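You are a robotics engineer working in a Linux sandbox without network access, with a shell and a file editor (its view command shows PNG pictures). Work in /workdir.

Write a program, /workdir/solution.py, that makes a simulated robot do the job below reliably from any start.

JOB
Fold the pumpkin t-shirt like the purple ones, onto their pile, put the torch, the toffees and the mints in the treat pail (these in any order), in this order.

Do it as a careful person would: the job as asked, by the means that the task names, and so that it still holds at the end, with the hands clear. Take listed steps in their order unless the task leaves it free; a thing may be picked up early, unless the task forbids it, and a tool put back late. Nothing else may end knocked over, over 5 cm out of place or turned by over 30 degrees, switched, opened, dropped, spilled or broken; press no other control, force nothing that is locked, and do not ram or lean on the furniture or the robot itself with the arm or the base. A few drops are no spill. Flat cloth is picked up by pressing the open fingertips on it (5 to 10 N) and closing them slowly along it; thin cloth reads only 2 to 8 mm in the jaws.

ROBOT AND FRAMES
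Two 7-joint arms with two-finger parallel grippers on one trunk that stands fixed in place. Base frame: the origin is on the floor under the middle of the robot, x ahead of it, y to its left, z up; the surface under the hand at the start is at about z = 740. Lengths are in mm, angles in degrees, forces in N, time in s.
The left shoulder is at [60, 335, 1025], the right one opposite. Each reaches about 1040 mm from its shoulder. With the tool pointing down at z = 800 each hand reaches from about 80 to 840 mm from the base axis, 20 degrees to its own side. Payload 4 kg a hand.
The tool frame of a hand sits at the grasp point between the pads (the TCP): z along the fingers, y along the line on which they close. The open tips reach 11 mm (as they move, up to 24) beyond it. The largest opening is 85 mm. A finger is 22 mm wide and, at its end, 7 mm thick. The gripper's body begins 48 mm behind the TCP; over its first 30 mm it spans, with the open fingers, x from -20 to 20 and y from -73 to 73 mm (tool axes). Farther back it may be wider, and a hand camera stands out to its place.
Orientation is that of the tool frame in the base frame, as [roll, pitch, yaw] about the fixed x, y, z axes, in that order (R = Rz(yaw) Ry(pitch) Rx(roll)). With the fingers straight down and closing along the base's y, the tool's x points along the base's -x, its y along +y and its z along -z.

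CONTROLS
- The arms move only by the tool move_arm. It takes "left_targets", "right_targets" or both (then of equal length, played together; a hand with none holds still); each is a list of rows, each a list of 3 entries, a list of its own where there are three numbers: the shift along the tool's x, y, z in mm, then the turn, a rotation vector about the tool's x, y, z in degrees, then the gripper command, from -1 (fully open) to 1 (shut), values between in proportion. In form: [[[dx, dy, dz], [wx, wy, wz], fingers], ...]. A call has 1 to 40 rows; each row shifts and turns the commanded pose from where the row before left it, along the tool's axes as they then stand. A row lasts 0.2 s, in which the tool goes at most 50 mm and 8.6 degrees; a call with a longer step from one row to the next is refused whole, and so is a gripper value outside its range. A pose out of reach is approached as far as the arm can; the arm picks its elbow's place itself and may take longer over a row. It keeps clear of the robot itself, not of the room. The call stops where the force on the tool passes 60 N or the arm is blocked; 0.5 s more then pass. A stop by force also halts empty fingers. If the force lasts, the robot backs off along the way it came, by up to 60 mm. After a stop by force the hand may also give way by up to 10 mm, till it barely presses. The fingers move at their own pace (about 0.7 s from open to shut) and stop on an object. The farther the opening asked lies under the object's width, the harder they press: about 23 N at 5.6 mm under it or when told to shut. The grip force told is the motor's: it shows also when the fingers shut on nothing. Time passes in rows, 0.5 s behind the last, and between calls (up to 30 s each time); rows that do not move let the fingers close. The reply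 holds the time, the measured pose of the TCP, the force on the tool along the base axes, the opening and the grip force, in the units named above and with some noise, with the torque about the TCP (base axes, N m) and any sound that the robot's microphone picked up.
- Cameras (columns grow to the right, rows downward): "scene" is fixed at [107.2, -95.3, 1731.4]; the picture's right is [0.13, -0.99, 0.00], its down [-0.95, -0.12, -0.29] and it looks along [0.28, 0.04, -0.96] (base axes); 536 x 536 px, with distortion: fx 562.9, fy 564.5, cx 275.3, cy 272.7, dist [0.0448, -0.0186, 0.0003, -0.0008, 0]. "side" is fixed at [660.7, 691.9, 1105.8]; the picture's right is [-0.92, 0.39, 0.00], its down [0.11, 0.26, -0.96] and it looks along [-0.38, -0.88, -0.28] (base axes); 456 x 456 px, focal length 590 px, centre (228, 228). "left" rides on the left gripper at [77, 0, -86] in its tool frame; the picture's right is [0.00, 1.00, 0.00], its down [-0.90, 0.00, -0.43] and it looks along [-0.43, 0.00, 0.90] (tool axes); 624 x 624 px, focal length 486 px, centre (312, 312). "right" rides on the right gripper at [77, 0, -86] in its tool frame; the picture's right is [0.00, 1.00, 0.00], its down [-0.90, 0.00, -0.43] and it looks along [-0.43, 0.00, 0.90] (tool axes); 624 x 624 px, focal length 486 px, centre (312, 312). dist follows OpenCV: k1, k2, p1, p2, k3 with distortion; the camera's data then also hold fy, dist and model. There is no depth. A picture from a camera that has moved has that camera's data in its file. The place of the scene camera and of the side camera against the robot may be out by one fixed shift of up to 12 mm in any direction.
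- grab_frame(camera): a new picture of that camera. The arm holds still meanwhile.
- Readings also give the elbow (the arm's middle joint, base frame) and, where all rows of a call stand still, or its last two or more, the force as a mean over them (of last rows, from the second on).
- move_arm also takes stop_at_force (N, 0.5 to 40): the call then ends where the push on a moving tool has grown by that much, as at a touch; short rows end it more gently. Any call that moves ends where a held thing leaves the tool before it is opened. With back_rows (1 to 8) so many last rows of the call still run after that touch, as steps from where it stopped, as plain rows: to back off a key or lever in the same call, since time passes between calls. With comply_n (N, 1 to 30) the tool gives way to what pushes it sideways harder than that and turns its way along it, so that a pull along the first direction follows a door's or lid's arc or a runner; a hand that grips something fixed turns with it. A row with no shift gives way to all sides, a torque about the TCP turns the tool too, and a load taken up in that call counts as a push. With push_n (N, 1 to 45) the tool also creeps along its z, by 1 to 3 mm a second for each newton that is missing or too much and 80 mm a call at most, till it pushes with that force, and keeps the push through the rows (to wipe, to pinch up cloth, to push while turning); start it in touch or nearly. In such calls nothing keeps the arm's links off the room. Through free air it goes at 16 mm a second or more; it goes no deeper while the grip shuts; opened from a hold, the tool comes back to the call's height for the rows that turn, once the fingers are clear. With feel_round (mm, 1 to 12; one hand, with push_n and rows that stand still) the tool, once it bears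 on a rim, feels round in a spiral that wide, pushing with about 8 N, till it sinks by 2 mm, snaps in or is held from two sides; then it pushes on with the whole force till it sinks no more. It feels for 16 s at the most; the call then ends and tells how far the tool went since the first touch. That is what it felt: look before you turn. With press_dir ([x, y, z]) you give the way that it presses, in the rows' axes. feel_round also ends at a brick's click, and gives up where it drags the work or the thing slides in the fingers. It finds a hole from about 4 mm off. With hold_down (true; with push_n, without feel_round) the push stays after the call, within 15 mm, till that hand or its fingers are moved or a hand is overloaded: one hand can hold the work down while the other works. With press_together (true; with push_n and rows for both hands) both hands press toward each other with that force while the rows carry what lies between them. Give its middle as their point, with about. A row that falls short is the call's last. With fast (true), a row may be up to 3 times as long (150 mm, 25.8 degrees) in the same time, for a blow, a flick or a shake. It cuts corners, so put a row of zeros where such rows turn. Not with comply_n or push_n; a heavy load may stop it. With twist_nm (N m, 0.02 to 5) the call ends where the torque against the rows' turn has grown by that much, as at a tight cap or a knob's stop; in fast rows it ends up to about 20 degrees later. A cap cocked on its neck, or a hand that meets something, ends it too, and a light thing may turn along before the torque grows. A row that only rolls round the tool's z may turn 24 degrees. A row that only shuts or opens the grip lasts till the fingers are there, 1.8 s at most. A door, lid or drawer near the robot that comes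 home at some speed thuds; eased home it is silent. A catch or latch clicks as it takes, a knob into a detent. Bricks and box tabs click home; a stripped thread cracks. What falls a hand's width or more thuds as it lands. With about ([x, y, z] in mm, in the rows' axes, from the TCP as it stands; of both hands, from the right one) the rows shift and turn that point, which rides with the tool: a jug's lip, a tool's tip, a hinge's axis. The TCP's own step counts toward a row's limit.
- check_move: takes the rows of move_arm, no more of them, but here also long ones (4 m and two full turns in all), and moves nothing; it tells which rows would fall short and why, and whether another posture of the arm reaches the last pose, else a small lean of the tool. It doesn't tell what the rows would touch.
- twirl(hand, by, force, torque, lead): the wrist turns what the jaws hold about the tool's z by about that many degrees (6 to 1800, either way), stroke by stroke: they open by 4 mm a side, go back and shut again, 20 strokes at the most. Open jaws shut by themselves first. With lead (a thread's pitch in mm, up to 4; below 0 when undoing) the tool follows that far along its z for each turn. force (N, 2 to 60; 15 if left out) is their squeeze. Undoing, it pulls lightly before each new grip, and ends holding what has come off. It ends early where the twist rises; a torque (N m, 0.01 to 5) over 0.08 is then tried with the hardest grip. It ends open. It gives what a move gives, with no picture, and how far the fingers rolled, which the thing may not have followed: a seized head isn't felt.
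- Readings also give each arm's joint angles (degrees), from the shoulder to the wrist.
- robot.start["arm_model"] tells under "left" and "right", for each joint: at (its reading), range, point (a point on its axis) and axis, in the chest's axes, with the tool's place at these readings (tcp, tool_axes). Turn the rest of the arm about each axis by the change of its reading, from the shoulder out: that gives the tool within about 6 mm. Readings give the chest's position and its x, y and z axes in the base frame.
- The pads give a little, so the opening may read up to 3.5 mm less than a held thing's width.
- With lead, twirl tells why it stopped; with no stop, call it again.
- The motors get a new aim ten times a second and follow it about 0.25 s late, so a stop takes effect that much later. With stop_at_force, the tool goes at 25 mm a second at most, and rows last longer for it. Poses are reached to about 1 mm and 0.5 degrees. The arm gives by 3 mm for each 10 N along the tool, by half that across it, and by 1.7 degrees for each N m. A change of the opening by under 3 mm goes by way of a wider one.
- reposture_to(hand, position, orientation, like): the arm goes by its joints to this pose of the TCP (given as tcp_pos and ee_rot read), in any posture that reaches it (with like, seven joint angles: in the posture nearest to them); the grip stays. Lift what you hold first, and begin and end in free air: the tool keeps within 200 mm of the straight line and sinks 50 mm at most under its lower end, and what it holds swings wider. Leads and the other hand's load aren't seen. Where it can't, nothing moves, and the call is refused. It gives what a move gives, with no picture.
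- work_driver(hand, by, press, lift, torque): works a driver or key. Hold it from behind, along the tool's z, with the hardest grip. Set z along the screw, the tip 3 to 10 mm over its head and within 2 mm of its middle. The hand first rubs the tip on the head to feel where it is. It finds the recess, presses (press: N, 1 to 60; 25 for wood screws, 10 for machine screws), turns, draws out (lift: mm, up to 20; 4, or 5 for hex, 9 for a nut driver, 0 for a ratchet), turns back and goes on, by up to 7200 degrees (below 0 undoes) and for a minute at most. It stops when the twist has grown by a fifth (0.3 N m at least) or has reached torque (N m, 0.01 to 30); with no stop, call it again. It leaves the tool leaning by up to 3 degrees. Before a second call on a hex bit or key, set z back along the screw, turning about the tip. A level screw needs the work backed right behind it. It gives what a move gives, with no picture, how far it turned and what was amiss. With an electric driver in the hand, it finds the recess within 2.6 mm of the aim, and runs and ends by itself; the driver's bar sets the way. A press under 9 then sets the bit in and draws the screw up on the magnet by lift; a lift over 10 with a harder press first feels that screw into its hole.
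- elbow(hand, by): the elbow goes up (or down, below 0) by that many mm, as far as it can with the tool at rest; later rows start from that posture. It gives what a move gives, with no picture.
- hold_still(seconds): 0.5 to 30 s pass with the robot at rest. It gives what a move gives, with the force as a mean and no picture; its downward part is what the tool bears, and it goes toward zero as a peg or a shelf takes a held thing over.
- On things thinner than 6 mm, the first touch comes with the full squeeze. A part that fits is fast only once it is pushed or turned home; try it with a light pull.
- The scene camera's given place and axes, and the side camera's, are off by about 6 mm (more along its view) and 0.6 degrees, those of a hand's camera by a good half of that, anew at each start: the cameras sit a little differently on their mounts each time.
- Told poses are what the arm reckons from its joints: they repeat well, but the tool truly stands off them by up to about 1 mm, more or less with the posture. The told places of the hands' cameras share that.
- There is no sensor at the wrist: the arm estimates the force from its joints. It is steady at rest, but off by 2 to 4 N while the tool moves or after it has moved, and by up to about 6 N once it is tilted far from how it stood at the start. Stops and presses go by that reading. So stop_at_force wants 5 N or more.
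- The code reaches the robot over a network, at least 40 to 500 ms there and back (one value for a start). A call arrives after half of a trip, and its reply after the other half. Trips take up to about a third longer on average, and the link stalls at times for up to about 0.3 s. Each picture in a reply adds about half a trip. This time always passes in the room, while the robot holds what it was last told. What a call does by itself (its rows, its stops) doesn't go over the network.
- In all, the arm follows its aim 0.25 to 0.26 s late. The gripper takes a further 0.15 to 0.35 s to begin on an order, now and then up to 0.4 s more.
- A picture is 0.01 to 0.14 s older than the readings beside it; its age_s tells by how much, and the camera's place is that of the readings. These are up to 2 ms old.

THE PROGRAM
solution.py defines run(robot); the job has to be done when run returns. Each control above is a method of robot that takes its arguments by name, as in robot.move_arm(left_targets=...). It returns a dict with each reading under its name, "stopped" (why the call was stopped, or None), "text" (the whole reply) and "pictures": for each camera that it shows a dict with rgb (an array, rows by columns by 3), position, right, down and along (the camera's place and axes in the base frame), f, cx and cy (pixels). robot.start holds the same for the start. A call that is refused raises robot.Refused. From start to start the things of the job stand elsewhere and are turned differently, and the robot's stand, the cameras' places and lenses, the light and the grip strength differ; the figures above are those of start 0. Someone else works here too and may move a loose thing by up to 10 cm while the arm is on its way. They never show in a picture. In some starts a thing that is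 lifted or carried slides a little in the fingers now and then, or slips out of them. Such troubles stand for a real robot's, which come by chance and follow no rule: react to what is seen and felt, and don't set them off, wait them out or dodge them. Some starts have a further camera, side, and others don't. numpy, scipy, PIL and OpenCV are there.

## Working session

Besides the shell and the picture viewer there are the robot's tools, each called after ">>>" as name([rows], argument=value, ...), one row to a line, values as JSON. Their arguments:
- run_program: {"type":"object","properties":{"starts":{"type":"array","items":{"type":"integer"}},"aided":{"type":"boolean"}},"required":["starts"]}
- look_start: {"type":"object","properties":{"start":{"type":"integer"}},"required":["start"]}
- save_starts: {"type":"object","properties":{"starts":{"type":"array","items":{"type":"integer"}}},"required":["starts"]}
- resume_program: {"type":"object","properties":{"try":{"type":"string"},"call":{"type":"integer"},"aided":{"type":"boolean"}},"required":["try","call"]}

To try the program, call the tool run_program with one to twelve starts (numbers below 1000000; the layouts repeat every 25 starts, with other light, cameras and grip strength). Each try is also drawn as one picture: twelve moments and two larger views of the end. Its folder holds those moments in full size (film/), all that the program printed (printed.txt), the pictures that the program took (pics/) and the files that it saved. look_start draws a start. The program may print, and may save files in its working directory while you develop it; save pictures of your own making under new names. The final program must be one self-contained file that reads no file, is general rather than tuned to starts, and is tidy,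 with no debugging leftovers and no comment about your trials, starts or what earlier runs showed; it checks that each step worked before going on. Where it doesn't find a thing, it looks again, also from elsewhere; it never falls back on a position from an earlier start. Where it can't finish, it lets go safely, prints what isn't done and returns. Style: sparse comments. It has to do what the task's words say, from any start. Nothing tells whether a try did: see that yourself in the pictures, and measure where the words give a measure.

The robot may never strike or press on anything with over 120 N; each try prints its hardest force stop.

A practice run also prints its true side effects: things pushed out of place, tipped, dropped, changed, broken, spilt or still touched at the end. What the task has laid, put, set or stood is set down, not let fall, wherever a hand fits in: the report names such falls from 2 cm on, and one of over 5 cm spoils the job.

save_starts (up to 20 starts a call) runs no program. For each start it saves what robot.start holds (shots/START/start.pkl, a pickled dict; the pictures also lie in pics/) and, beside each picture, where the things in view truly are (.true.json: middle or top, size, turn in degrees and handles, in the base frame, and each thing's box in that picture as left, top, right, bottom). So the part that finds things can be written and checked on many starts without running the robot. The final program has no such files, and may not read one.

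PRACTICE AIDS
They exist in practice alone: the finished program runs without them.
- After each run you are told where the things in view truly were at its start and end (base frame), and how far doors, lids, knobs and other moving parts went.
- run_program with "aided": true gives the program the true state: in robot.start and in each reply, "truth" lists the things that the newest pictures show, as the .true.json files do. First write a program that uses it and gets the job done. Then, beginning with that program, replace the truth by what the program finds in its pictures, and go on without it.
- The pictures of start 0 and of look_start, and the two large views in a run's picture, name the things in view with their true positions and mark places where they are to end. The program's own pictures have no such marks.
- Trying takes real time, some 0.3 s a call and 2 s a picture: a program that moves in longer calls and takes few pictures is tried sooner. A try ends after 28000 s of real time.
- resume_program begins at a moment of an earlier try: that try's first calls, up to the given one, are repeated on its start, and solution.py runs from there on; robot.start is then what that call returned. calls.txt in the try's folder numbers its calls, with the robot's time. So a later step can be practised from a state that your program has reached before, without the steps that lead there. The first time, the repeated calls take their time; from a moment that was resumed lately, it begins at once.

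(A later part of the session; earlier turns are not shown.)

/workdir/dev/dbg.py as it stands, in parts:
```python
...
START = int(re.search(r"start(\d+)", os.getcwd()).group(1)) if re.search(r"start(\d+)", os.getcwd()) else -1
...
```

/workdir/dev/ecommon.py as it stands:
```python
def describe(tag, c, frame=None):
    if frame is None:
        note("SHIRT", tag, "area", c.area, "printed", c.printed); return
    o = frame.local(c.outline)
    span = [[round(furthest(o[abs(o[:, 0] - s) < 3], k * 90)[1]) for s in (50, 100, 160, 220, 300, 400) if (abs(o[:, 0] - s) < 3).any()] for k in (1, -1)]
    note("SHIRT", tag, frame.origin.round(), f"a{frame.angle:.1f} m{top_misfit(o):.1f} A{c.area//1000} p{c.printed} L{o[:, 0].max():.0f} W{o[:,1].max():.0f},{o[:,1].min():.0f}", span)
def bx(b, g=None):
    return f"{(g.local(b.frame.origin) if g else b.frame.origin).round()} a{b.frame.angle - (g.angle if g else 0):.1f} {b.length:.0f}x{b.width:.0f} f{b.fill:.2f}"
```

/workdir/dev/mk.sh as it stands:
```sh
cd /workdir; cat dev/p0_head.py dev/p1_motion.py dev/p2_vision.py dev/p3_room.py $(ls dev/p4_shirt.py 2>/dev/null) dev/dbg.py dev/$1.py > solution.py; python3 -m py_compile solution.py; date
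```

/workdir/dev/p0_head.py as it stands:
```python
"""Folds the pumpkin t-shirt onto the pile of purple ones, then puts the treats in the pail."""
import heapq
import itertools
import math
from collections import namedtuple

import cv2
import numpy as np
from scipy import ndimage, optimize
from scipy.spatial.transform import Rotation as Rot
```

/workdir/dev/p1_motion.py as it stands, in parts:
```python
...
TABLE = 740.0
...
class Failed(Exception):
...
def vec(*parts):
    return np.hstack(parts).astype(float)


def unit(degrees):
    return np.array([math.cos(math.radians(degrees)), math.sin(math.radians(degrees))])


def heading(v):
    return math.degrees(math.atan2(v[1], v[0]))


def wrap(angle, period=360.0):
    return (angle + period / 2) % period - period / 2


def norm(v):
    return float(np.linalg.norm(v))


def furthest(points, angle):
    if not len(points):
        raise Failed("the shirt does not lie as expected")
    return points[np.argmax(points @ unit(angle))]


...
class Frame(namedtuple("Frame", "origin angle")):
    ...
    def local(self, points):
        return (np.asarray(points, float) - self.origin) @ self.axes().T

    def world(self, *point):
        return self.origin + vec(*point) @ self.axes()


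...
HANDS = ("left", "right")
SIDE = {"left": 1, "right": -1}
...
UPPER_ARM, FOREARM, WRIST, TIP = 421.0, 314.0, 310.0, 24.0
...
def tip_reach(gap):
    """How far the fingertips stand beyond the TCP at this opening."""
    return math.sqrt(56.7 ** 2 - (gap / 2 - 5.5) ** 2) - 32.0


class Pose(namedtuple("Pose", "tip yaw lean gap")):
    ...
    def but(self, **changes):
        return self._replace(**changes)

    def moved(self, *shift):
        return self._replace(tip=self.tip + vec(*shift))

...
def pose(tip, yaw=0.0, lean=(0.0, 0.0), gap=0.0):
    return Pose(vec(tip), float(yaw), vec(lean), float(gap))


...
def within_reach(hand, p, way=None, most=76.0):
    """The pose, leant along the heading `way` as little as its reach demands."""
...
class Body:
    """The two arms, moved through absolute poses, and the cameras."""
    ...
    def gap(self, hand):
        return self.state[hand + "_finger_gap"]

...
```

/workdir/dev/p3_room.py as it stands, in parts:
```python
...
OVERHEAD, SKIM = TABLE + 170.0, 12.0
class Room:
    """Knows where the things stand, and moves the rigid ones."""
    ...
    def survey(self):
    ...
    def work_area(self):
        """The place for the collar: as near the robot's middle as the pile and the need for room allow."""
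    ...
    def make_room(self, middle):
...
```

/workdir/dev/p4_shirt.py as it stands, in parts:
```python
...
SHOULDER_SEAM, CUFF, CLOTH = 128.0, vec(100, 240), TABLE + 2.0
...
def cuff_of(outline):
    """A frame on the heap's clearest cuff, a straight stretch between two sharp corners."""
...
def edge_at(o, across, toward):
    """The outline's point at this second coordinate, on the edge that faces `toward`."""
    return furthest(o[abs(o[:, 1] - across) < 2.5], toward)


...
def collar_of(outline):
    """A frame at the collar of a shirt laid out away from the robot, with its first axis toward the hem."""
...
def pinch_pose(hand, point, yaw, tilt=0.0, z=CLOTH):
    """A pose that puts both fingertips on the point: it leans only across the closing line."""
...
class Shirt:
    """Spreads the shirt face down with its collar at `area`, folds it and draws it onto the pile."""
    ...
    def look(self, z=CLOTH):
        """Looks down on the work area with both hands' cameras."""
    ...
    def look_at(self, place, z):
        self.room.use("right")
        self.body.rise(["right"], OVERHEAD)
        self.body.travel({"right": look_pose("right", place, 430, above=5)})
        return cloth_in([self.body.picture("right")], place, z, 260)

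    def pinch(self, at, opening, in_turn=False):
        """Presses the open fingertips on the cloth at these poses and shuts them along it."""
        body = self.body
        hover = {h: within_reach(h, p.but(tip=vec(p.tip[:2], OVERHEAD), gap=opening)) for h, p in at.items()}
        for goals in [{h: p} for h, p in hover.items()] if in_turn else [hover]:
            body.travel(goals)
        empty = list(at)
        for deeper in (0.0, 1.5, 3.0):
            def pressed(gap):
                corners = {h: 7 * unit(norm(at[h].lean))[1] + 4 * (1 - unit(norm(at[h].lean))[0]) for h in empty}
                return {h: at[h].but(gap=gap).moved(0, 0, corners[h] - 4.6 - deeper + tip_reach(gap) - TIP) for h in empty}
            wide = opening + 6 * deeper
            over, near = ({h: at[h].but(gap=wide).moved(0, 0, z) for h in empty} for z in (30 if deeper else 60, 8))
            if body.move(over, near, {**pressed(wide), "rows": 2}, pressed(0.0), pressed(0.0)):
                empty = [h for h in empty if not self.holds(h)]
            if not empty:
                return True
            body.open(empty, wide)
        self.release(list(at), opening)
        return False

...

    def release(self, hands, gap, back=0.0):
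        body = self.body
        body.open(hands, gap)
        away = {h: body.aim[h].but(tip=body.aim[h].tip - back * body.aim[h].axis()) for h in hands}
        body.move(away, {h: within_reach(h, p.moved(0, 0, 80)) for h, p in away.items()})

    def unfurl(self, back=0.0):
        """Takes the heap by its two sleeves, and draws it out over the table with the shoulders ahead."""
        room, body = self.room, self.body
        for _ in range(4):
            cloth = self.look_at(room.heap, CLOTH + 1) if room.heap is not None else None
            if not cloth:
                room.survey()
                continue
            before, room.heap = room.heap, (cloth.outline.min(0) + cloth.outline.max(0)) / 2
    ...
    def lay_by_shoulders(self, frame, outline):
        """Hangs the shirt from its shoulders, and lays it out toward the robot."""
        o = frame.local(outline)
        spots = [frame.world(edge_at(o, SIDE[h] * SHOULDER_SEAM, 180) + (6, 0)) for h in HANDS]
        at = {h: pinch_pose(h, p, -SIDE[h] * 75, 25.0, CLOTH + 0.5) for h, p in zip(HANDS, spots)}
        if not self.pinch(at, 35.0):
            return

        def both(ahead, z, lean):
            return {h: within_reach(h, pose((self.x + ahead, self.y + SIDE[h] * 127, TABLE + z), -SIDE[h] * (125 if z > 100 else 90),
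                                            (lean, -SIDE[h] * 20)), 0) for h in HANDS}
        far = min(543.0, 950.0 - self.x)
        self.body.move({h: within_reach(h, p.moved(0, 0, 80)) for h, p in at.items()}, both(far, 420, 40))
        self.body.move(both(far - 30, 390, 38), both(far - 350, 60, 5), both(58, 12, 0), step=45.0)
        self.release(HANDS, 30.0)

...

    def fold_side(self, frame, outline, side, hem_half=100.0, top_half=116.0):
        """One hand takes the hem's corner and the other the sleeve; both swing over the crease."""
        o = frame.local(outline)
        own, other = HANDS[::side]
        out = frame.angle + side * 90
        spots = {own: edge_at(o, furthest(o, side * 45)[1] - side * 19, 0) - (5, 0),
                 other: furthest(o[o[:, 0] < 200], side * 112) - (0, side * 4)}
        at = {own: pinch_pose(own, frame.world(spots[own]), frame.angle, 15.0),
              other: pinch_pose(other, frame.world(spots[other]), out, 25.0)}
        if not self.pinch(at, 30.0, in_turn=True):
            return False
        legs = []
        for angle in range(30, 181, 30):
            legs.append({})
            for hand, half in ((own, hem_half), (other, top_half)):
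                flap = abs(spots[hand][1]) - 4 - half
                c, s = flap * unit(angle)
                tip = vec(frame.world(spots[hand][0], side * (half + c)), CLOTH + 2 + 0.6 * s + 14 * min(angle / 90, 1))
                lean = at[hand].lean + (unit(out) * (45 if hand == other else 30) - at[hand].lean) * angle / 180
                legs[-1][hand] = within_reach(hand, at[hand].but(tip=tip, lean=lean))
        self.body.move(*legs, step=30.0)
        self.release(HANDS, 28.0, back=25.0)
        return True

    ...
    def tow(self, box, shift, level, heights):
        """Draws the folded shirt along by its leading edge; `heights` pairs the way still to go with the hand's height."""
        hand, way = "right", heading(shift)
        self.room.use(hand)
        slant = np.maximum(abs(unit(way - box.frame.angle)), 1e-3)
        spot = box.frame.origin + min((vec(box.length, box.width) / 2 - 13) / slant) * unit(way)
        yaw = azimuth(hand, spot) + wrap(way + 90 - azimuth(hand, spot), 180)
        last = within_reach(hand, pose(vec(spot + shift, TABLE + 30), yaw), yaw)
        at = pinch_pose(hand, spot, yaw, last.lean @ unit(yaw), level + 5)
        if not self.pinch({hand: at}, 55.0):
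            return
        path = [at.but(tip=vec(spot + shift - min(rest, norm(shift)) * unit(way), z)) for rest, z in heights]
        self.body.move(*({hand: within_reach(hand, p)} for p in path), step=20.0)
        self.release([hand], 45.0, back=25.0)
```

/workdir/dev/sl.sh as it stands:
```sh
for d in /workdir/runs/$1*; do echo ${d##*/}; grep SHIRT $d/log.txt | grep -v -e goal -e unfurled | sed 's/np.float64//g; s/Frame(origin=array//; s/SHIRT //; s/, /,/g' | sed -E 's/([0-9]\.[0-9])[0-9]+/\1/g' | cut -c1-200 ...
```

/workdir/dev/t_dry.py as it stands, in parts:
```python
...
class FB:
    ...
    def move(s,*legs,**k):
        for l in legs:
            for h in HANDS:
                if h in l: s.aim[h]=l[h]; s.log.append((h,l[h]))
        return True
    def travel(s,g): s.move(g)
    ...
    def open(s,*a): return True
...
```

View /workdir/viz/m.png

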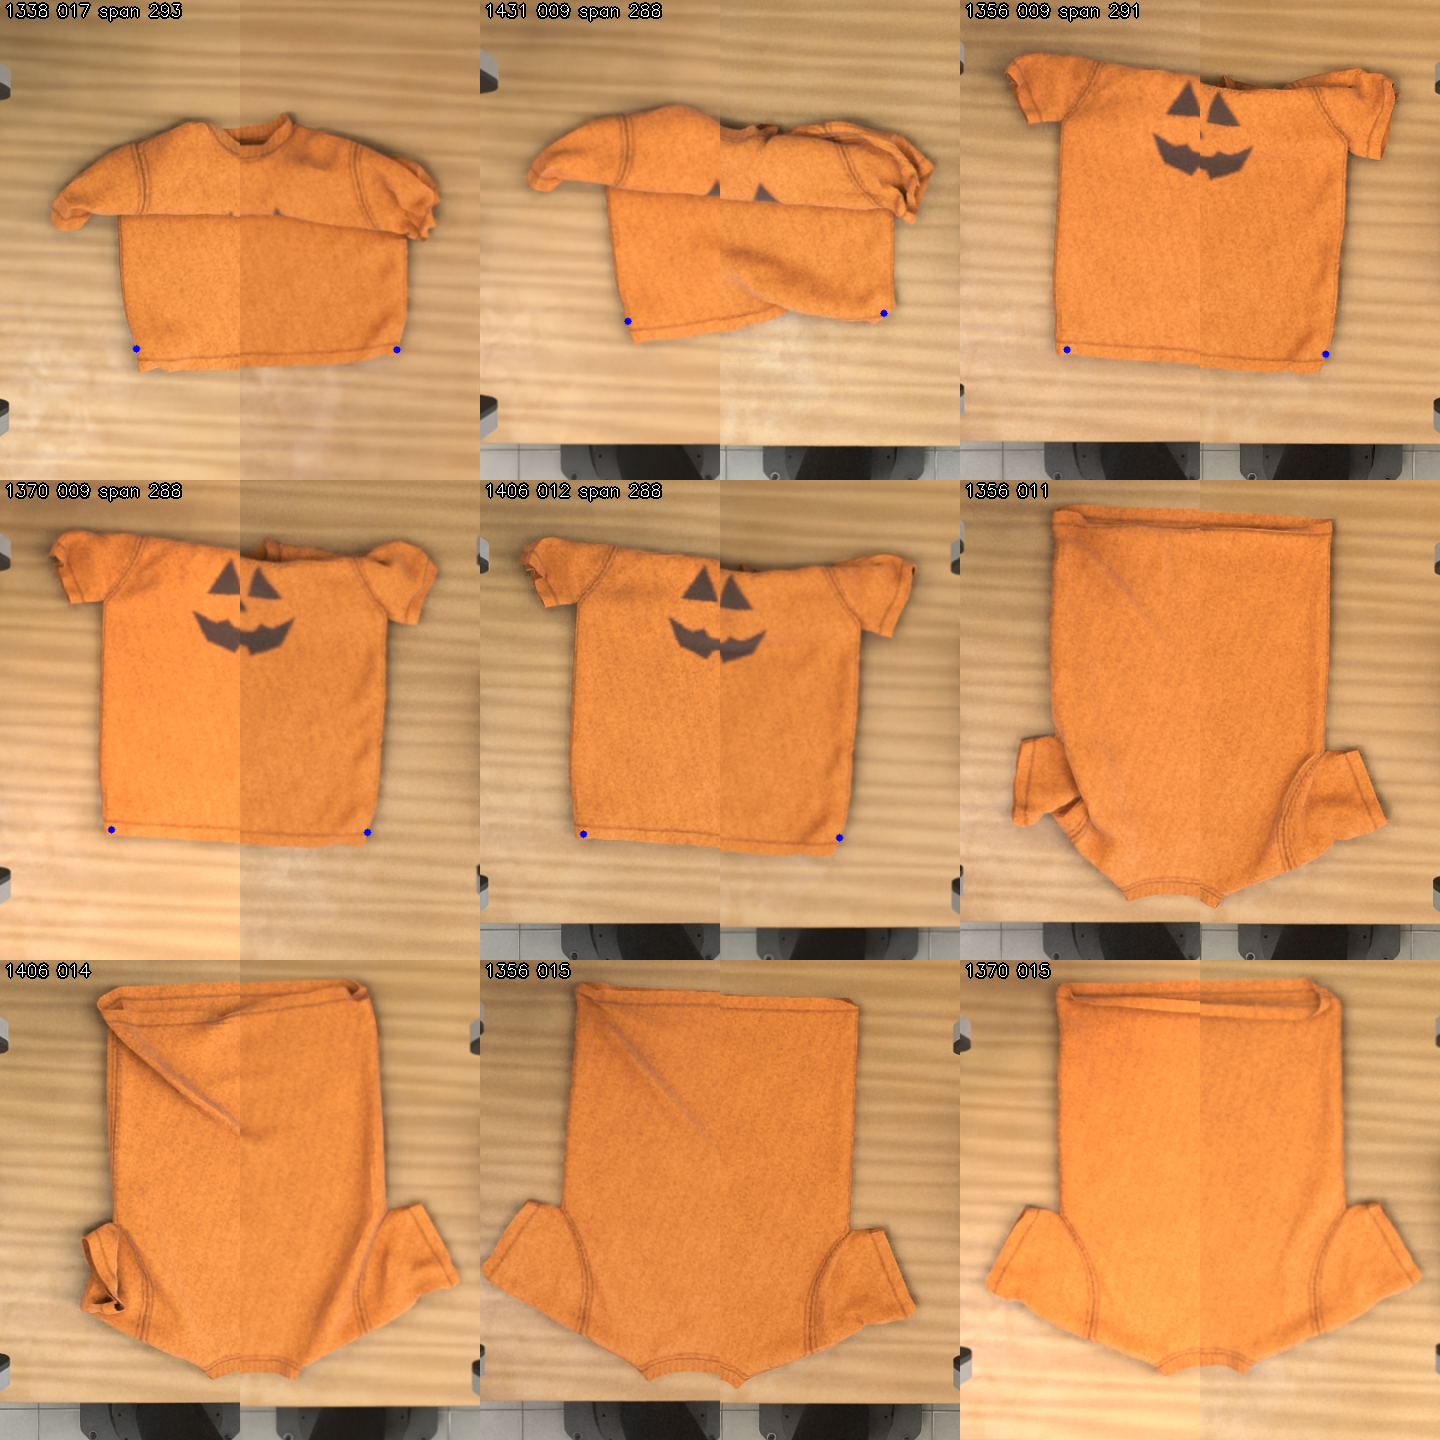

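```bash
cd /workdir; python3 - <<'EOF'
import re
s=open('dev/p4_shirt.py').read()
a=s.index('    def pinch(self'); b=s.index('    def release(self')
s=s[:a]+'''    def pinch(self, at, middle, opening, in_turn=False):
        """Presses the open fingertips on the cloth and shuts them along it; an empty hand tries again nearer the middle."""
        body = self.body
        hover = {h: within_reach(h, p.but(tip=vec(p.tip[:2], OVERHEAD), gap=opening)) for h, p in at.items()}
        for goals in [{h: p} for h, p in hover.items()] if in_turn else [hover]:
            body.travel(goals)
        empty = list(at)
        for again in range(4):
            wide = opening + 4 * again
            spots = {h: at[h].but(gap=wide).moved(3.5 * again * unit(heading(middle - at[h].tip[:2])), 0) for h in empty}

            def pressed(gap):
                corners = {h: 7 * unit(norm(p.lean))[1] + 4 * (1 - unit(norm(p.lean))[0]) for h, p in spots.items()}
                return {h: p.but(gap=gap).moved(0, 0, corners[h] - 4.6 - again + tip_reach(gap) - TIP) for h, p in spots.items()}
            over, near = ({h: p.moved(0, 0, z) for h, p in spots.items()} for z in (30 if again else 60, 8))
            if body.move(over, near, {**pressed(wide), "rows": 2}, pressed(0.0), pressed(0.0)):
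                empty = [h for h in empty if not 1.75 < body.gap(h) < 25.0]
            if not empty:
                return True
            body.open(empty, wide)
            body.move({h: body.aim[h].moved(0, 0, 25) for h in empty})
        self.release(list(at), opening)
        return False

'''+s[b:]
a=s.index('    def unfurl(self'); b=s.index('    def fold_side(self')
s=s[:a]+'''    def heap_grips(self):
        """Finds the heap, and the tips of the two sleeves that stick out of it."""
        room = self.room
        for _ in range(4):
            cloth = self.look_at(room.heap, CLOTH + 1) if room.heap is not None else None
            if not cloth:
                room.survey()
                continue
            before, room.heap = room.heap, (cloth.outline.min(0) + cloth.outline.max(0)) / 2
            if norm(room.heap - before) < 60:
                break
        else:
            raise Failed("the shirt cannot be found")
        cuff = cuff_of(cloth.outline)
        inward = cuff.angle + 90
        grips = [(cuff.world(21, 14), inward, 20.0, CLOTH + 0.5),
                 (furthest(cloth.outline, inward + 5) + 7 * unit(inward + 135), inward + 45, 0.0, CLOTH)]
        grips.sort(key=lambda grip: -grip[0][1])
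        return {h: pinch_pose(h, point, wrap(yaw, 180), tilt, z) for h, (point, yaw, tilt, z) in zip(HANDS, grips)}

    def lay(self, half, yaw, *stations):
        """Carries the hanging shirt through stations (ahead of the collar's place, height, lean), and lets go."""
        def both(ahead, z, lean):
            return {h: within_reach(h, pose((self.x + ahead, self.y + SIDE[h] * half, TABLE + z), -SIDE[h] * yaw,
                                            (lean, -SIDE[h] * yaw / 6)), 0) for h in HANDS}
        lifted = {h: within_reach(h, self.body.aim[h].moved(0, 0, 80)) for h in HANDS}
        self.body.move(lifted, *(both(*station) for station in stations[:2]))
        self.body.move(*(both(*station) for station in stations[2:]), step=self.pace)
        self.release(HANDS, 30.0)

    pace = 45.0

    def lay_by_sleeves(self, at, middle, half):
        """Hangs the shirt from its sleeves, and draws it out over the table with the hem trailing."""
        if self.pinch(at, middle, 40.0, in_turn=True):
            self.lay(half, 0, (125, 420, 30), (-20, 420, 20), (-10, 380, 20), (370, 80, 20), (390, 10, 10))
            return True
        return False

    def lay_by_hem(self, frame, outline, taut, *stations):
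        """Hangs the shirt from the corners of its hem, and lays it out away from the robot."""
        o = frame.local(outline)
        spots = [frame.world(edge_at(o, furthest(o, side * 48)[1] - side * 12, 0) - (7, 0)) for side in (1, -1)]
        spots.sort(key=lambda p: -p[1])
        at = {h: pinch_pose(h, p, -SIDE[h] * 85, 12.0, CLOTH + 0.5) for h, p in zip(HANDS, spots)}
        if self.pinch(at, outline.mean(0), 35.0):
            span = norm(self.body.aim["left"].tip - self.body.aim["right"].tip)
            self.lay(span / 2 + taut, 85, *stations, (436, 12, 0))
            return True
        return False

'''+s[b:]
s=s.replace('self.pinch(at, 30.0, in_turn=True)','self.pinch(at, outline.mean(0), 30.0, in_turn=True)').replace('''        if not self.pinch(at, 35.0):
            return False
        legs''','''        if not self.pinch(at, outline.mean(0), 35.0):
            return False
        legs''').replace('self.pinch({hand: at}, 55.0)','self.pinch({hand: at}, box.frame.origin, 55.0)')
open('dev/p4_shirt.py','w').write(s)
EOF
cat dev/ecommon.py > dev/e19.py; cat >> dev/e19.py <<'EOF'
VAR = [(10, 45, [(100, 465, 20), (-30, 465, 20), (-25, 430, 20), (335, 65, 5)]),
       (10, 45, [(100, 510, 20), (-30, 510, 20), (385, 65, 5)]),
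       (10, 45, [(100, 510, 20), (-100, 510, 20), (375, 65, 5)]),
       (0, 45, [(100, 510, 20), (-100, 510, 20), (375, 65, 5)]),
       (10, 22, [(100, 510, 20), (-100, 510, 20), (375, 65, 5)]),
       (10, 45, [(100, 465, 20), (-100, 465, 20), (-60, 390, 20), (60, 350, 20), (375, 65, 5)])]
def run(robot):
    V = (START // 25) % 6
    body = Body(robot)
    room = Room(body)
    room.survey()
    area = room.work_area()
    room.make_room(area[1])
    sh = Shirt(room, area)
    at = sh.heap_grips(); middle, half = room.heap, 205
    for k in range(3):
        sh.pace = 45
        sh.lay_by_sleeves(at, middle, half)
        c = sh.look()
        sh.pace = VAR[V][1]
        sh.lay_by_hem(Frame(c.outline.mean(0), 180.0), c.outline, VAR[V][0], *VAR[V][2])
        c = sh.look(); f = collar_of(c.outline); describe(f"V{V}", c, f)
        o = f.local(c.outline)
        spots = {h: furthest(o[o[:, 0] < 200], SIDE[h] * 105) - (-3, SIDE[h] * 6) for h in HANDS}
        at = {h: pinch_pose(h, f.world(p), f.angle, 0.0, CLOTH) for h, p in spots.items()}
        middle, half = c.outline.mean(0), min(215, norm(spots["left"] - spots["right"]) / 2 - 5)
EOF
sh dev/mk.sh e19; cat > /tmp/t.py <<'EOF'
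exec(''.join(open(f'/workdir/dev/{n}.py').read() for n in ('p0_head','p1_motion','p2_vision','p3_room','p4_shirt')))
np.set_printoptions(suppress=True,precision=0)
for x,y in ((325,0),(327,150),(441,-205),(325,-105),(441,0)):
    print(x,y,[within_reach(h,pose((x+a,y+SIDE[h]*155,TABLE+z),-SIDE[h]*85,(20,-SIDE[h]*14)),0).lean[0] for a,z in ((100,510),(-30,510),(-100,510),(-100,465),(-60,390)) for h in HANDS])
EOF
python3 /tmp/t.py | sed 's/np.float64//g';  python3 -c "print([1500+25*i+l for i in range(6) for l in (6,20)])"
```

```text
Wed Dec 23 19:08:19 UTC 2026
325 0 [(20.0), (20.0), (20.0), (20.0), (20.0), (20.0), (20.0), (20.0), (20.0), (20.0)]
[1506, 1520, 1531, 1545, 1556, 1570, 1581, 1595, 1606, 1620, 1631, 1645]Traceback (most recent call last):
  File "/tmp/t.py", line 4, in <module>
    print(x,y,[within_reach(h,pose((x+a,y+SIDE[h]*155,TABLE+z),-SIDE[h]*85,(20,-SIDE[h]*14)),0).lean[0] for a,z in ((100,510),(-30,510),(-100,510),(-100,465),(-60,390)) for h in HANDS])
               ~~~~~~~~~~~~^^^^^^^^^^^^^^^^^^^^^^^^^^^^^^^^^^^^^^^^^^^^^^^^^^^^^^^^^^^^^^^^^^^^
  File "<string>", line 138, in within_reach
Failed: the left hand cannot reach [ 227.  305. 1250.]
```

```bash
cd /workdir; ls dev runs | head -150; cat dev/e19.py; cat dev/ecommon.py
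```

```text
dev:
al.py
cl.py
dbg.py
dry.py
e1.py
e10.py
e11.py
e12.py
e13.py
e14.py
e15.py
e16.py
e17.py
e18.py
e19.py
e2.py
e3.py
e4.py
e5.py
e6.py
e7.py
e8.py
e9.py
ecommon.py
glog.py
lib0.py
mk.sh
mont.py
old_p1.py
old_p4a.py
old_p4b.py
ortho.py
p0_head.py
p1_motion.py
p2_vision.py
p3_room.py
p4_shirt.py
pk.py
rows.py
sheet.py
sl.sh
t_cal.py
t_col.py
t_dry.py
t_find.py
t_fit.py
t_heap.py
t_plan.py
t_rim.py
t_seg.py
t_sh.py
t_top.py
t_top2.py
t_z.py
view.py

runs:
002_start1
004_start23
005_start1
006_start1
007_start20
007_start8
008_start20
009_start120
009_start145
009_start170
009_start195
009_start20
009_start45
009_start70
009_start95
010_start120
010_start145
010_start170
010_start195
010_start20
010_start45
010_start70
010_start95
011_start95
012_start220
012_start245
012_start270
012_start295
012_start320
012_start345
012_start370
012_start395
012_start420
012_start445
012_start470
012_start495
013_start520
013_start545
013_start570
013_start595
013_start620
013_start645
013_start670
013_start695
013_start720
013_start745
013_start770
013_start795
014_start470
015_start800
015_start801
015_start802
015_start803
015_start804
015_start805
015_start806
015_start807
015_start808
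015_start809
015_start810
015_start811
016_start825
016_start826
016_start827
016_start828
016_start829
016_start830
016_start831
016_start832
017_start825
017_start826
017_start827
017_start828
017_start830
017_start831
018_start850
018_start855
018_start858
018_start866
018_start877
018_start886
018_start896
018_start898
018_start903
018_start906
018_start912
018_start920
019_start925
019_start941
019_start945
019_start946
019_start953
def describe(tag, c, frame=None):
    if frame is None:
        note("SHIRT", tag, "area", c.area, "printed", c.printed); return
    o = frame.local(c.outline)
    span = [[round(furthest(o[abs(o[:, 0] - s) < 3], k * 90)[1]) for s in (50, 100, 160, 220, 300, 400) if (abs(o[:, 0] - s) < 3).any()] for k in (1, -1)]
    note("SHIRT", tag, frame.origin.round(), f"a{frame.angle:.1f} m{top_misfit(o):.1f} A{c.area//1000} p{c.printed} L{o[:, 0].max():.0f} W{o[:,1].max():.0f},{o[:,1].min():.0f}", span)
def bx(b, g=None):
    return f"{(g.local(b.frame.origin) if g else b.frame.origin).round()} a{b.frame.angle - (g.angle if g else 0):.1f} {b.length:.0f}x{b.width:.0f} f{b.fill:.2f}"
VAR = [(10, 45, [(100, 465, 20), (-30, 465, 20), (-25, 430, 20), (335, 65, 5)]),
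       (10, 45, [(100, 510, 20), (-30, 510, 20), (385, 65, 5)]),
       (10, 45, [(100, 510, 20), (-100, 510, 20), (375, 65, 5)]),
       (0, 45, [(100, 510, 20), (-100, 510, 20), (375, 65, 5)]),
       (10, 22, [(100, 510, 20), (-100, 510, 20), (375, 65, 5)]),
       (10, 45, [(100, 465, 20), (-100, 465, 20), (-60, 390, 20), (60, 350, 20), (375, 65, 5)])]
def run(robot):
    V = (START // 25) % 6
    body = Body(robot)
    room = Room(body)
    room.survey()
    area = room.work_area()
    room.make_room(area[1])
    sh = Shirt(room, area)
    at = sh.heap_grips(); middle, half = room.heap, 205
    for k in range(3):
        sh.pace = 45
        sh.lay_by_sleeves(at, middle, half)
        c = sh.look()
        sh.pace = VAR[V][1]
        sh.lay_by_hem(Frame(c.outline.mean(0), 180.0), c.outline, VAR[V][0], *VAR[V][2])
        c = sh.look(); f = collar_of(c.outline); describe(f"V{V}", c, f)
        o = f.local(c.outline)
        spots = {h: furthest(o[o[:, 0] < 200], SIDE[h] * 105) - (-3, SIDE[h] * 6) for h in HANDS}
        at = {h: pinch_pose(h, f.world(p), f.angle, 0.0, CLOTH) for h, p in spots.items()}
        middle, half = c.outline.mean(0), min(215, norm(spots["left"] - spots["right"]) / 2 - 5)
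def describe(tag, c, frame=None):
    if frame is None:
        note("SHIRT", tag, "area", c.area, "printed", c.printed); return
    o = frame.local(c.outline)
    span = [[round(furthest(o[abs(o[:, 0] - s) < 3], k * 90)[1]) for s in (50, 100, 160, 220, 300, 400) if (abs(o[:, 0] - s) < 3).any()] for k in (1, -1)]
    note("SHIRT", tag, frame.origin.round(), f"a{frame.angle:.1f} m{top_misfit(o):.1f} A{c.area//1000} p{c.printed} L{o[:, 0].max():.0f} W{o[:,1].max():.0f},{o[:,1].min():.0f}", span)
def bx(b, g=None):
    return f"{(g.local(b.frame.origin) if g else b.frame.origin).round()} a{b.frame.angle - (g.angle if g else 0):.1f} {b.length:.0f}x{b.width:.0f} f{b.fill:.2f}"
```

```bash
cd /workdir; cat dev/p0_head.py dev/p1_motion.py; cat dev/dbg.py
```

```text
"""Folds the pumpkin t-shirt onto the pile of purple ones, then puts the treats in the pail."""
import heapq
import itertools
import math
from collections import namedtuple

import cv2
import numpy as np
from scipy import ndimage, optimize
from scipy.spatial.transform import Rotation as Rot

# ---------------------------------------------------------------- geometry

TABLE = 740.0
UP = np.array([0.0, 0.0, 1.0])


class Failed(Exception):
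    pass


def vec(*parts):
    return np.hstack(parts).astype(float)


def unit(degrees):
    return np.array([math.cos(math.radians(degrees)), math.sin(math.radians(degrees))])


def heading(v):
    return math.degrees(math.atan2(v[1], v[0]))


def wrap(angle, period=360.0):
    return (angle + period / 2) % period - period / 2


def norm(v):
    return float(np.linalg.norm(v))


def furthest(points, angle):
    if not len(points):
        raise Failed("the shirt does not lie as expected")
    return points[np.argmax(points @ unit(angle))]


def off_segment(point, a, b):
    t = np.clip((point - a) @ (b - a) / max((b - a) @ (b - a), 1e-9), 0, 1)
    return norm(a + t * (b - a) - point)


class Frame(namedtuple("Frame", "origin angle")):
    def axes(self):
        return np.array([unit(self.angle), unit(self.angle + 90)])

    def local(self, points):
        return (np.asarray(points, float) - self.origin) @ self.axes().T

    def world(self, *point):
        return self.origin + vec(*point) @ self.axes()


# ---------------------------------------------------------------- arms

HANDS = ("left", "right")
SIDE = {"left": 1, "right": -1}
SHOULDER = {"left": np.array([60.0, 335.0, 1025.0]), "right": np.array([60.0, -335.0, 1025.0])}
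UPPER_ARM, FOREARM, WRIST, TIP = 421.0, 314.0, 310.0, 24.0
CAMERA, CAMERA_TILT = np.array([77.0, 0.0, -86.0]), 25.5
OPEN = 85.0


def tip_reach(gap):
    """How far the fingertips stand beyond the TCP at this opening."""
    return math.sqrt(56.7 ** 2 - (gap / 2 - 5.5) ** 2) - 32.0


class Pose(namedtuple("Pose", "tip yaw lean gap")):
    """Place of the shut fingertips, heading of the camera side, lean of the fingers, opening."""

    def rot(self):
        tilt = Rot.from_rotvec([self.lean[1], -self.lean[0], 0.0], degrees=True)
        return tilt * Rot.from_euler("xz", [180.0, self.yaw], degrees=True)

    def axis(self):
        c, s = unit(norm(self.lean))
        return vec(s * unit(heading(self.lean)), -c)

    def tcp(self):
        return self.tip - TIP * self.axis()

    def but(self, **changes):
        return self._replace(**changes)

    def moved(self, *shift):
        return self._replace(tip=self.tip + vec(*shift))

    def opened(self, gap):
        """The same place for the fingertips at another opening."""
        return self._replace(tip=self.tip + (TIP - tip_reach(gap)) * self.axis(), gap=gap)

    def toward(self, other, t):
        return Pose(*(a + (b - a) * t for a, b in zip(self, other)))

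    def distance(self, other):
        return norm(self.tip - other.tip) + abs(self.yaw - other.yaw) + norm(self.lean - other.lean)


def pose(tip, yaw=0.0, lean=(0.0, 0.0), gap=0.0):
    return Pose(vec(tip), float(yaw), vec(lean), float(gap))


def azimuth(hand, point):
    return heading(np.asarray(point)[:2] - SHOULDER[hand][:2])


def reaches(hand, p):
    """Whether the arm gets there with the elbow up and some room to its limits."""
    arm = p.tip - (TIP + WRIST) * p.axis() - SHOULDER[hand]
    d = norm(arm)
    if not 268.0 < d < 712.0 or abs(p.yaw - azimuth(hand, p.tip)) > 155.0:
        return False
    along = arm / d
    above = UP - along * along[2]
    a = (UPPER_ARM ** 2 - FOREARM ** 2 + d * d) / (2 * d)
    elbow = along * a + above / norm(above) * math.sqrt(UPPER_ARM ** 2 - a * a)
    return (arm - elbow) @ p.axis() > FOREARM * math.cos(math.radians(107.0))


def within_reach(hand, p, way=None, most=76.0):
    """The pose, leant along the heading `way` as little as its reach demands."""
    way = unit(azimuth(hand, p.tip) if way is None else way)
    for extra in sorted(np.arange(-40.0, 76.0, 2.5), key=abs):
        leant = p.but(lean=p.lean + way * extra)
        if norm(leant.lean) <= most and reaches(hand, leant):
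            return leant
    raise Failed(f"the {hand} hand cannot reach {np.round(p.tip)}")


def look_pose(hand, target, height, yaw=None, tilt=0.0, above=9.0):
    """Puts the camera `height` over the table with the target `above` degrees over the picture's middle."""
    ray = vec(math.sin(math.radians(above - CAMERA_TILT)), 0, math.cos(math.radians(above - CAMERA_TILT)))
    way = azimuth(hand, target)
    yaw = way if yaw is None else yaw
    for extra in sorted(np.arange(-30.0, 50.0, 2.0), key=abs):
        p = pose((0, 0, 0), yaw, unit(yaw) * (CAMERA_TILT + tilt) + unit(way) * extra, OPEN)
        sight = p.rot().apply(ray)
        camera = vec(target[:2], TABLE) + sight * height / sight[2]
        p = p.but(tip=camera - p.tcp() - p.rot().apply(CAMERA))
        if reaches(hand, p):
            return p
    raise Failed(f"the {hand} hand cannot look at {np.round(target)}")


class Body:
    """The two arms, moved through absolute poses, and the cameras."""

    def __init__(self, robot):
        self.robot = robot
        self.state = robot.start
        self.tips = {hand: [] for hand in HANDS}
        self.aim = {}
        for hand in HANDS:
            yaw = azimuth(hand, self.state[hand + "_tcp_pos"]) - SIDE[hand] * self.state[hand + "_joint angles"][6]
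            self.aim[hand] = self.measured(hand, pose((0, 0, 0), yaw, gap=min(self.gap(hand), OPEN)))

    def gap(self, hand):
        return self.state[hand + "_finger_gap"]

    def measured(self, hand, like):
        rot = Rot.from_euler("xyz", self.state[hand + "_ee_rot"], degrees=True)
        axis = rot.apply(UP)
        lean = unit(heading(axis)) * math.degrees(math.acos(np.clip(-axis[2], -1, 1)))
        upright = Rot.from_rotvec([-lean[1], lean[0], 0.0], degrees=True) * rot
        yaw = like.yaw + wrap(heading(upright.apply([1.0, 0.0, 0.0])) - like.yaw)
        return pose(vec(self.state[hand + "_tcp_pos"]) + TIP * axis, yaw, lean, like.gap)

    def paths(self, legs, step):
        """Each leg maps hands to poses; "rows" gives its least duration."""
        now = {h: self.aim[h] for h in HANDS if any(h in leg for leg in legs)}
        paths = {h: [] for h in now}
        for leg in legs:
            rows = leg.get("rows", 1)
            for h, a in now.items():
                b = leg.get(h, a)
                turn = math.hypot(b.yaw - a.yaw, norm(b.lean - a.lean))
                turn = max(turn, math.degrees((a.rot().inv() * b.rot()).magnitude()))
                rows = max(rows, math.ceil(turn / 7.4), math.ceil(norm(b.tcp() - a.tcp()) / step))
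            for h, a in now.items():
                now[h] = leg.get(h, a)
                paths[h] += [a.toward(now[h], k / rows) for k in range(1, rows + 1)]
        return paths

    def rows(self, hand, path):
        rows, a = [], self.aim[hand]
        for b in path:
            back = a.rot().inv()
            rows.append([back.apply(b.tcp() - a.tcp()).tolist(), (back * b.rot()).as_rotvec(degrees=True).tolist(),
                         float(np.clip(1 - 2 * b.gap / OPEN, -1, 1))])
            a = b
        return rows

    def move(self, *legs, step=46.0, **options):
        """Returns whether the hands got to the end of their legs."""
        paths = self.paths(legs, step)
        for first in range(0, len(next(iter(paths.values()))), 40):
            part = {h: path[first:first + 40] for h, path in paths.items()}
            self.state = self.robot.move_arm(**{h + "_targets": self.rows(h, p) for h, p in part.items()}, **options)
            arrived = not self.state["stopped"]
            for h, path in part.items():
                actual = self.measured(h, path[-1])
                short = actual.distance(path[-1]) > 14.0
                if self.state["stopped"]:
                    actual = actual.but(gap=min(path, key=actual.distance).gap)
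                exact = not (short or self.state["stopped"] or "out of reach" in self.state["text"])
                self.aim[h] = path[-1] if exact else actual
                arrived = arrived and not short
            if not arrived:
                return False
        return True

    def settle(self, hand, p):
        """Goes to the pose by the joints, with the elbow up and out."""
        turn = -SIDE[hand] * azimuth(hand, p.tip)
        like = [turn - 45.0, 45.0, -55.0, 85.0, 30.0, 70.0, -turn - SIDE[hand] * p.yaw - 10.0]
        try:
            self.state = self.robot.reposture_to(hand=hand, position=p.tcp().tolist(), like=like,
                                                 orientation=p.rot().as_euler("xyz", degrees=True).tolist())
        except self.robot.Refused:
            return
        self.aim[hand] = self.measured(hand, p.but(gap=self.aim[hand].gap))

    def travel(self, goals):
        """Moves through free air; an arm that is badly bent or does not get there goes by its joints."""
        for hand, p in goals.items():
            q, now = self.state[hand + "_joint angles"], self.aim[hand]
            bent = q[1] < 4.0 or q[0] < -80.0 and now.distance(p) > 150 or q[2] > 0.0 or abs(q[4]) > 125.0
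            if (bent or abs(now.yaw - p.yaw) > 185.0) and min(now.tip[2], p.tip[2]) > TABLE + 150:
                self.settle(hand, p)
        if not self.move(goals):
            for hand, p in goals.items():
                if self.aim[hand].distance(p) > 14.0:
                    self.rise([hand], TABLE + 230)
                    self.settle(hand, within_reach(hand, p.moved(0, 0, max(0.0, TABLE + 230 - p.tip[2]))))
                    if not self.move({hand: p}):
                        raise Failed(f"the {hand} hand does not get to {np.round(p.tip)}")

    def rise(self, hands, z):
        low = {h: self.aim[h] for h in hands if self.aim[h].tip[2] < z - 2}
        if low:
            self.move({h: within_reach(h, p.but(tip=vec(p.tip[:2], z))) for h, p in low.items()})

    def open(self, hands, gap):
        """Opens the fingers on the spot; says whether they got there."""
        here = {h: self.aim[h].but(gap=gap) for h in hands}
        for _ in range(3):
            self.move(here, {**here, "rows": 2})
            if all(self.gap(h) > gap - 2.0 for h in hands):
                return True
        return False

    def picture(self, camera):
        pic = self.robot.grab_frame(camera=camera)["pictures"][camera]
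        pic = {**pic, "hand": camera in HANDS}
        if camera not in HANDS:
            return pic
        if self.gap(camera) > OPEN - 1 and len(self.tips[camera]) < 7:
            self.tips[camera] += fingertips(pic)
        return remounted(pic, np.median(self.tips[camera], 0)) if self.tips[camera] else pic


import time, pickle, os, re
_LOG = open("log.txt", "w")
def note(*a):
    print(*a, file=_LOG, flush=True)
np.set_printoptions(suppress=True, precision=1, linewidth=220)
START = int(re.search(r"start(\d+)", os.getcwd()).group(1)) if re.search(r"start(\d+)", os.getcwd()) else -1
_T0 = time.time(); _N = [0]
def _wrap_robot(robot):
    class R:
        Refused = robot.Refused
        start = robot.start
        calls = 0
        def __getattr__(self, k):
            def call(**kw):
                R.calls += 1
                try:
                    r = getattr(robot, k)(**kw)
                except robot.Refused as e:
                    note("  REFUSED", k, str(e)[:200]); raise
                if k == "grab_frame": R.truth = r.get("truth")
                return r
            return call
    return R()
def _who():
    import sys
    f, names = sys._getframe(2), []
    while f and len(names) < 3:
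        if f.f_code.co_name[0] not in "_<" and f.f_code.co_name != "run": names.append(f.f_code.co_name)
        f = f.f_back
    return "<".join(names)
def log(b, tag, hands):
    s = b.state
    out = []
    for h in hands:
        m = b.measured(h, b.aim[h])
        out.append(f"{h[0]}:{np.round(m.tip).astype(int).tolist()} y{m.yaw:.0f} l{np.round(m.lean).astype(int).tolist()} F{s[h+'_wrist_force']} g{s[h+'_finger_gap']} j{np.round(s[h+'_joint angles']).astype(int).tolist()}".replace(", ", ","))
    extra = [l for l in s["text"].split("\n") if "out of reach" in l or "stopped" in l or "sound" in l or "clear" in l or "meet" in l]
    note(f"#{b.robot.calls} [{s['clock']:.1f} {time.time()-_T0:.0f}s] {tag}", *out, *["!! " + e[:200] for e in extra], "STOP " + str(s["stopped"])[:150] if s["stopped"] else "")
_init = Body.__init__
def _linit(self, robot): _init(self, _wrap_robot(robot))
Body.__init__ = _linit
_picture = Body.picture
def _saved(self, camera):
    p = _picture(self, camera)
    _N[0] += 1
    with open(f"v{_N[0]:03d}_{camera}.pkl", "wb") as f:
        pickle.dump({"pic": p, "s": {"truth": self.robot.truth}, "who": _who()}, f)
    note(f"#{self.robot.calls} pic {_N[0]} {camera} {_who()}")
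    return p
Body.picture = _saved
_move = Body.move
def _logged(self, *a, **k):
    r = _move(self, *a, **k)
    log(self, _who() + ("" if r else " SHORT"), [h for h in HANDS if any(h in leg for leg in a)])
    return r
Body.move = _logged
_settle = Body.settle
def _lsettle(self, hand, p):
    _settle(self, hand, p)
    log(self, "settle<" + _who(), [hand])
Body.settle = _lsettle
_find = find
def find(pic, name):
    t = _find(pic, name)
    if t and _who().startswith(("locate", "still", "xx")): note("   find", name, t.place, round(t.turn), [s is t.shape for s in SHAPES[name]].index(True), t.trust)
    return t

_rim = rim_in
def rim_in(pic, guess):
    r = _rim(pic, guess); note("   rim", guess, r); return r
```

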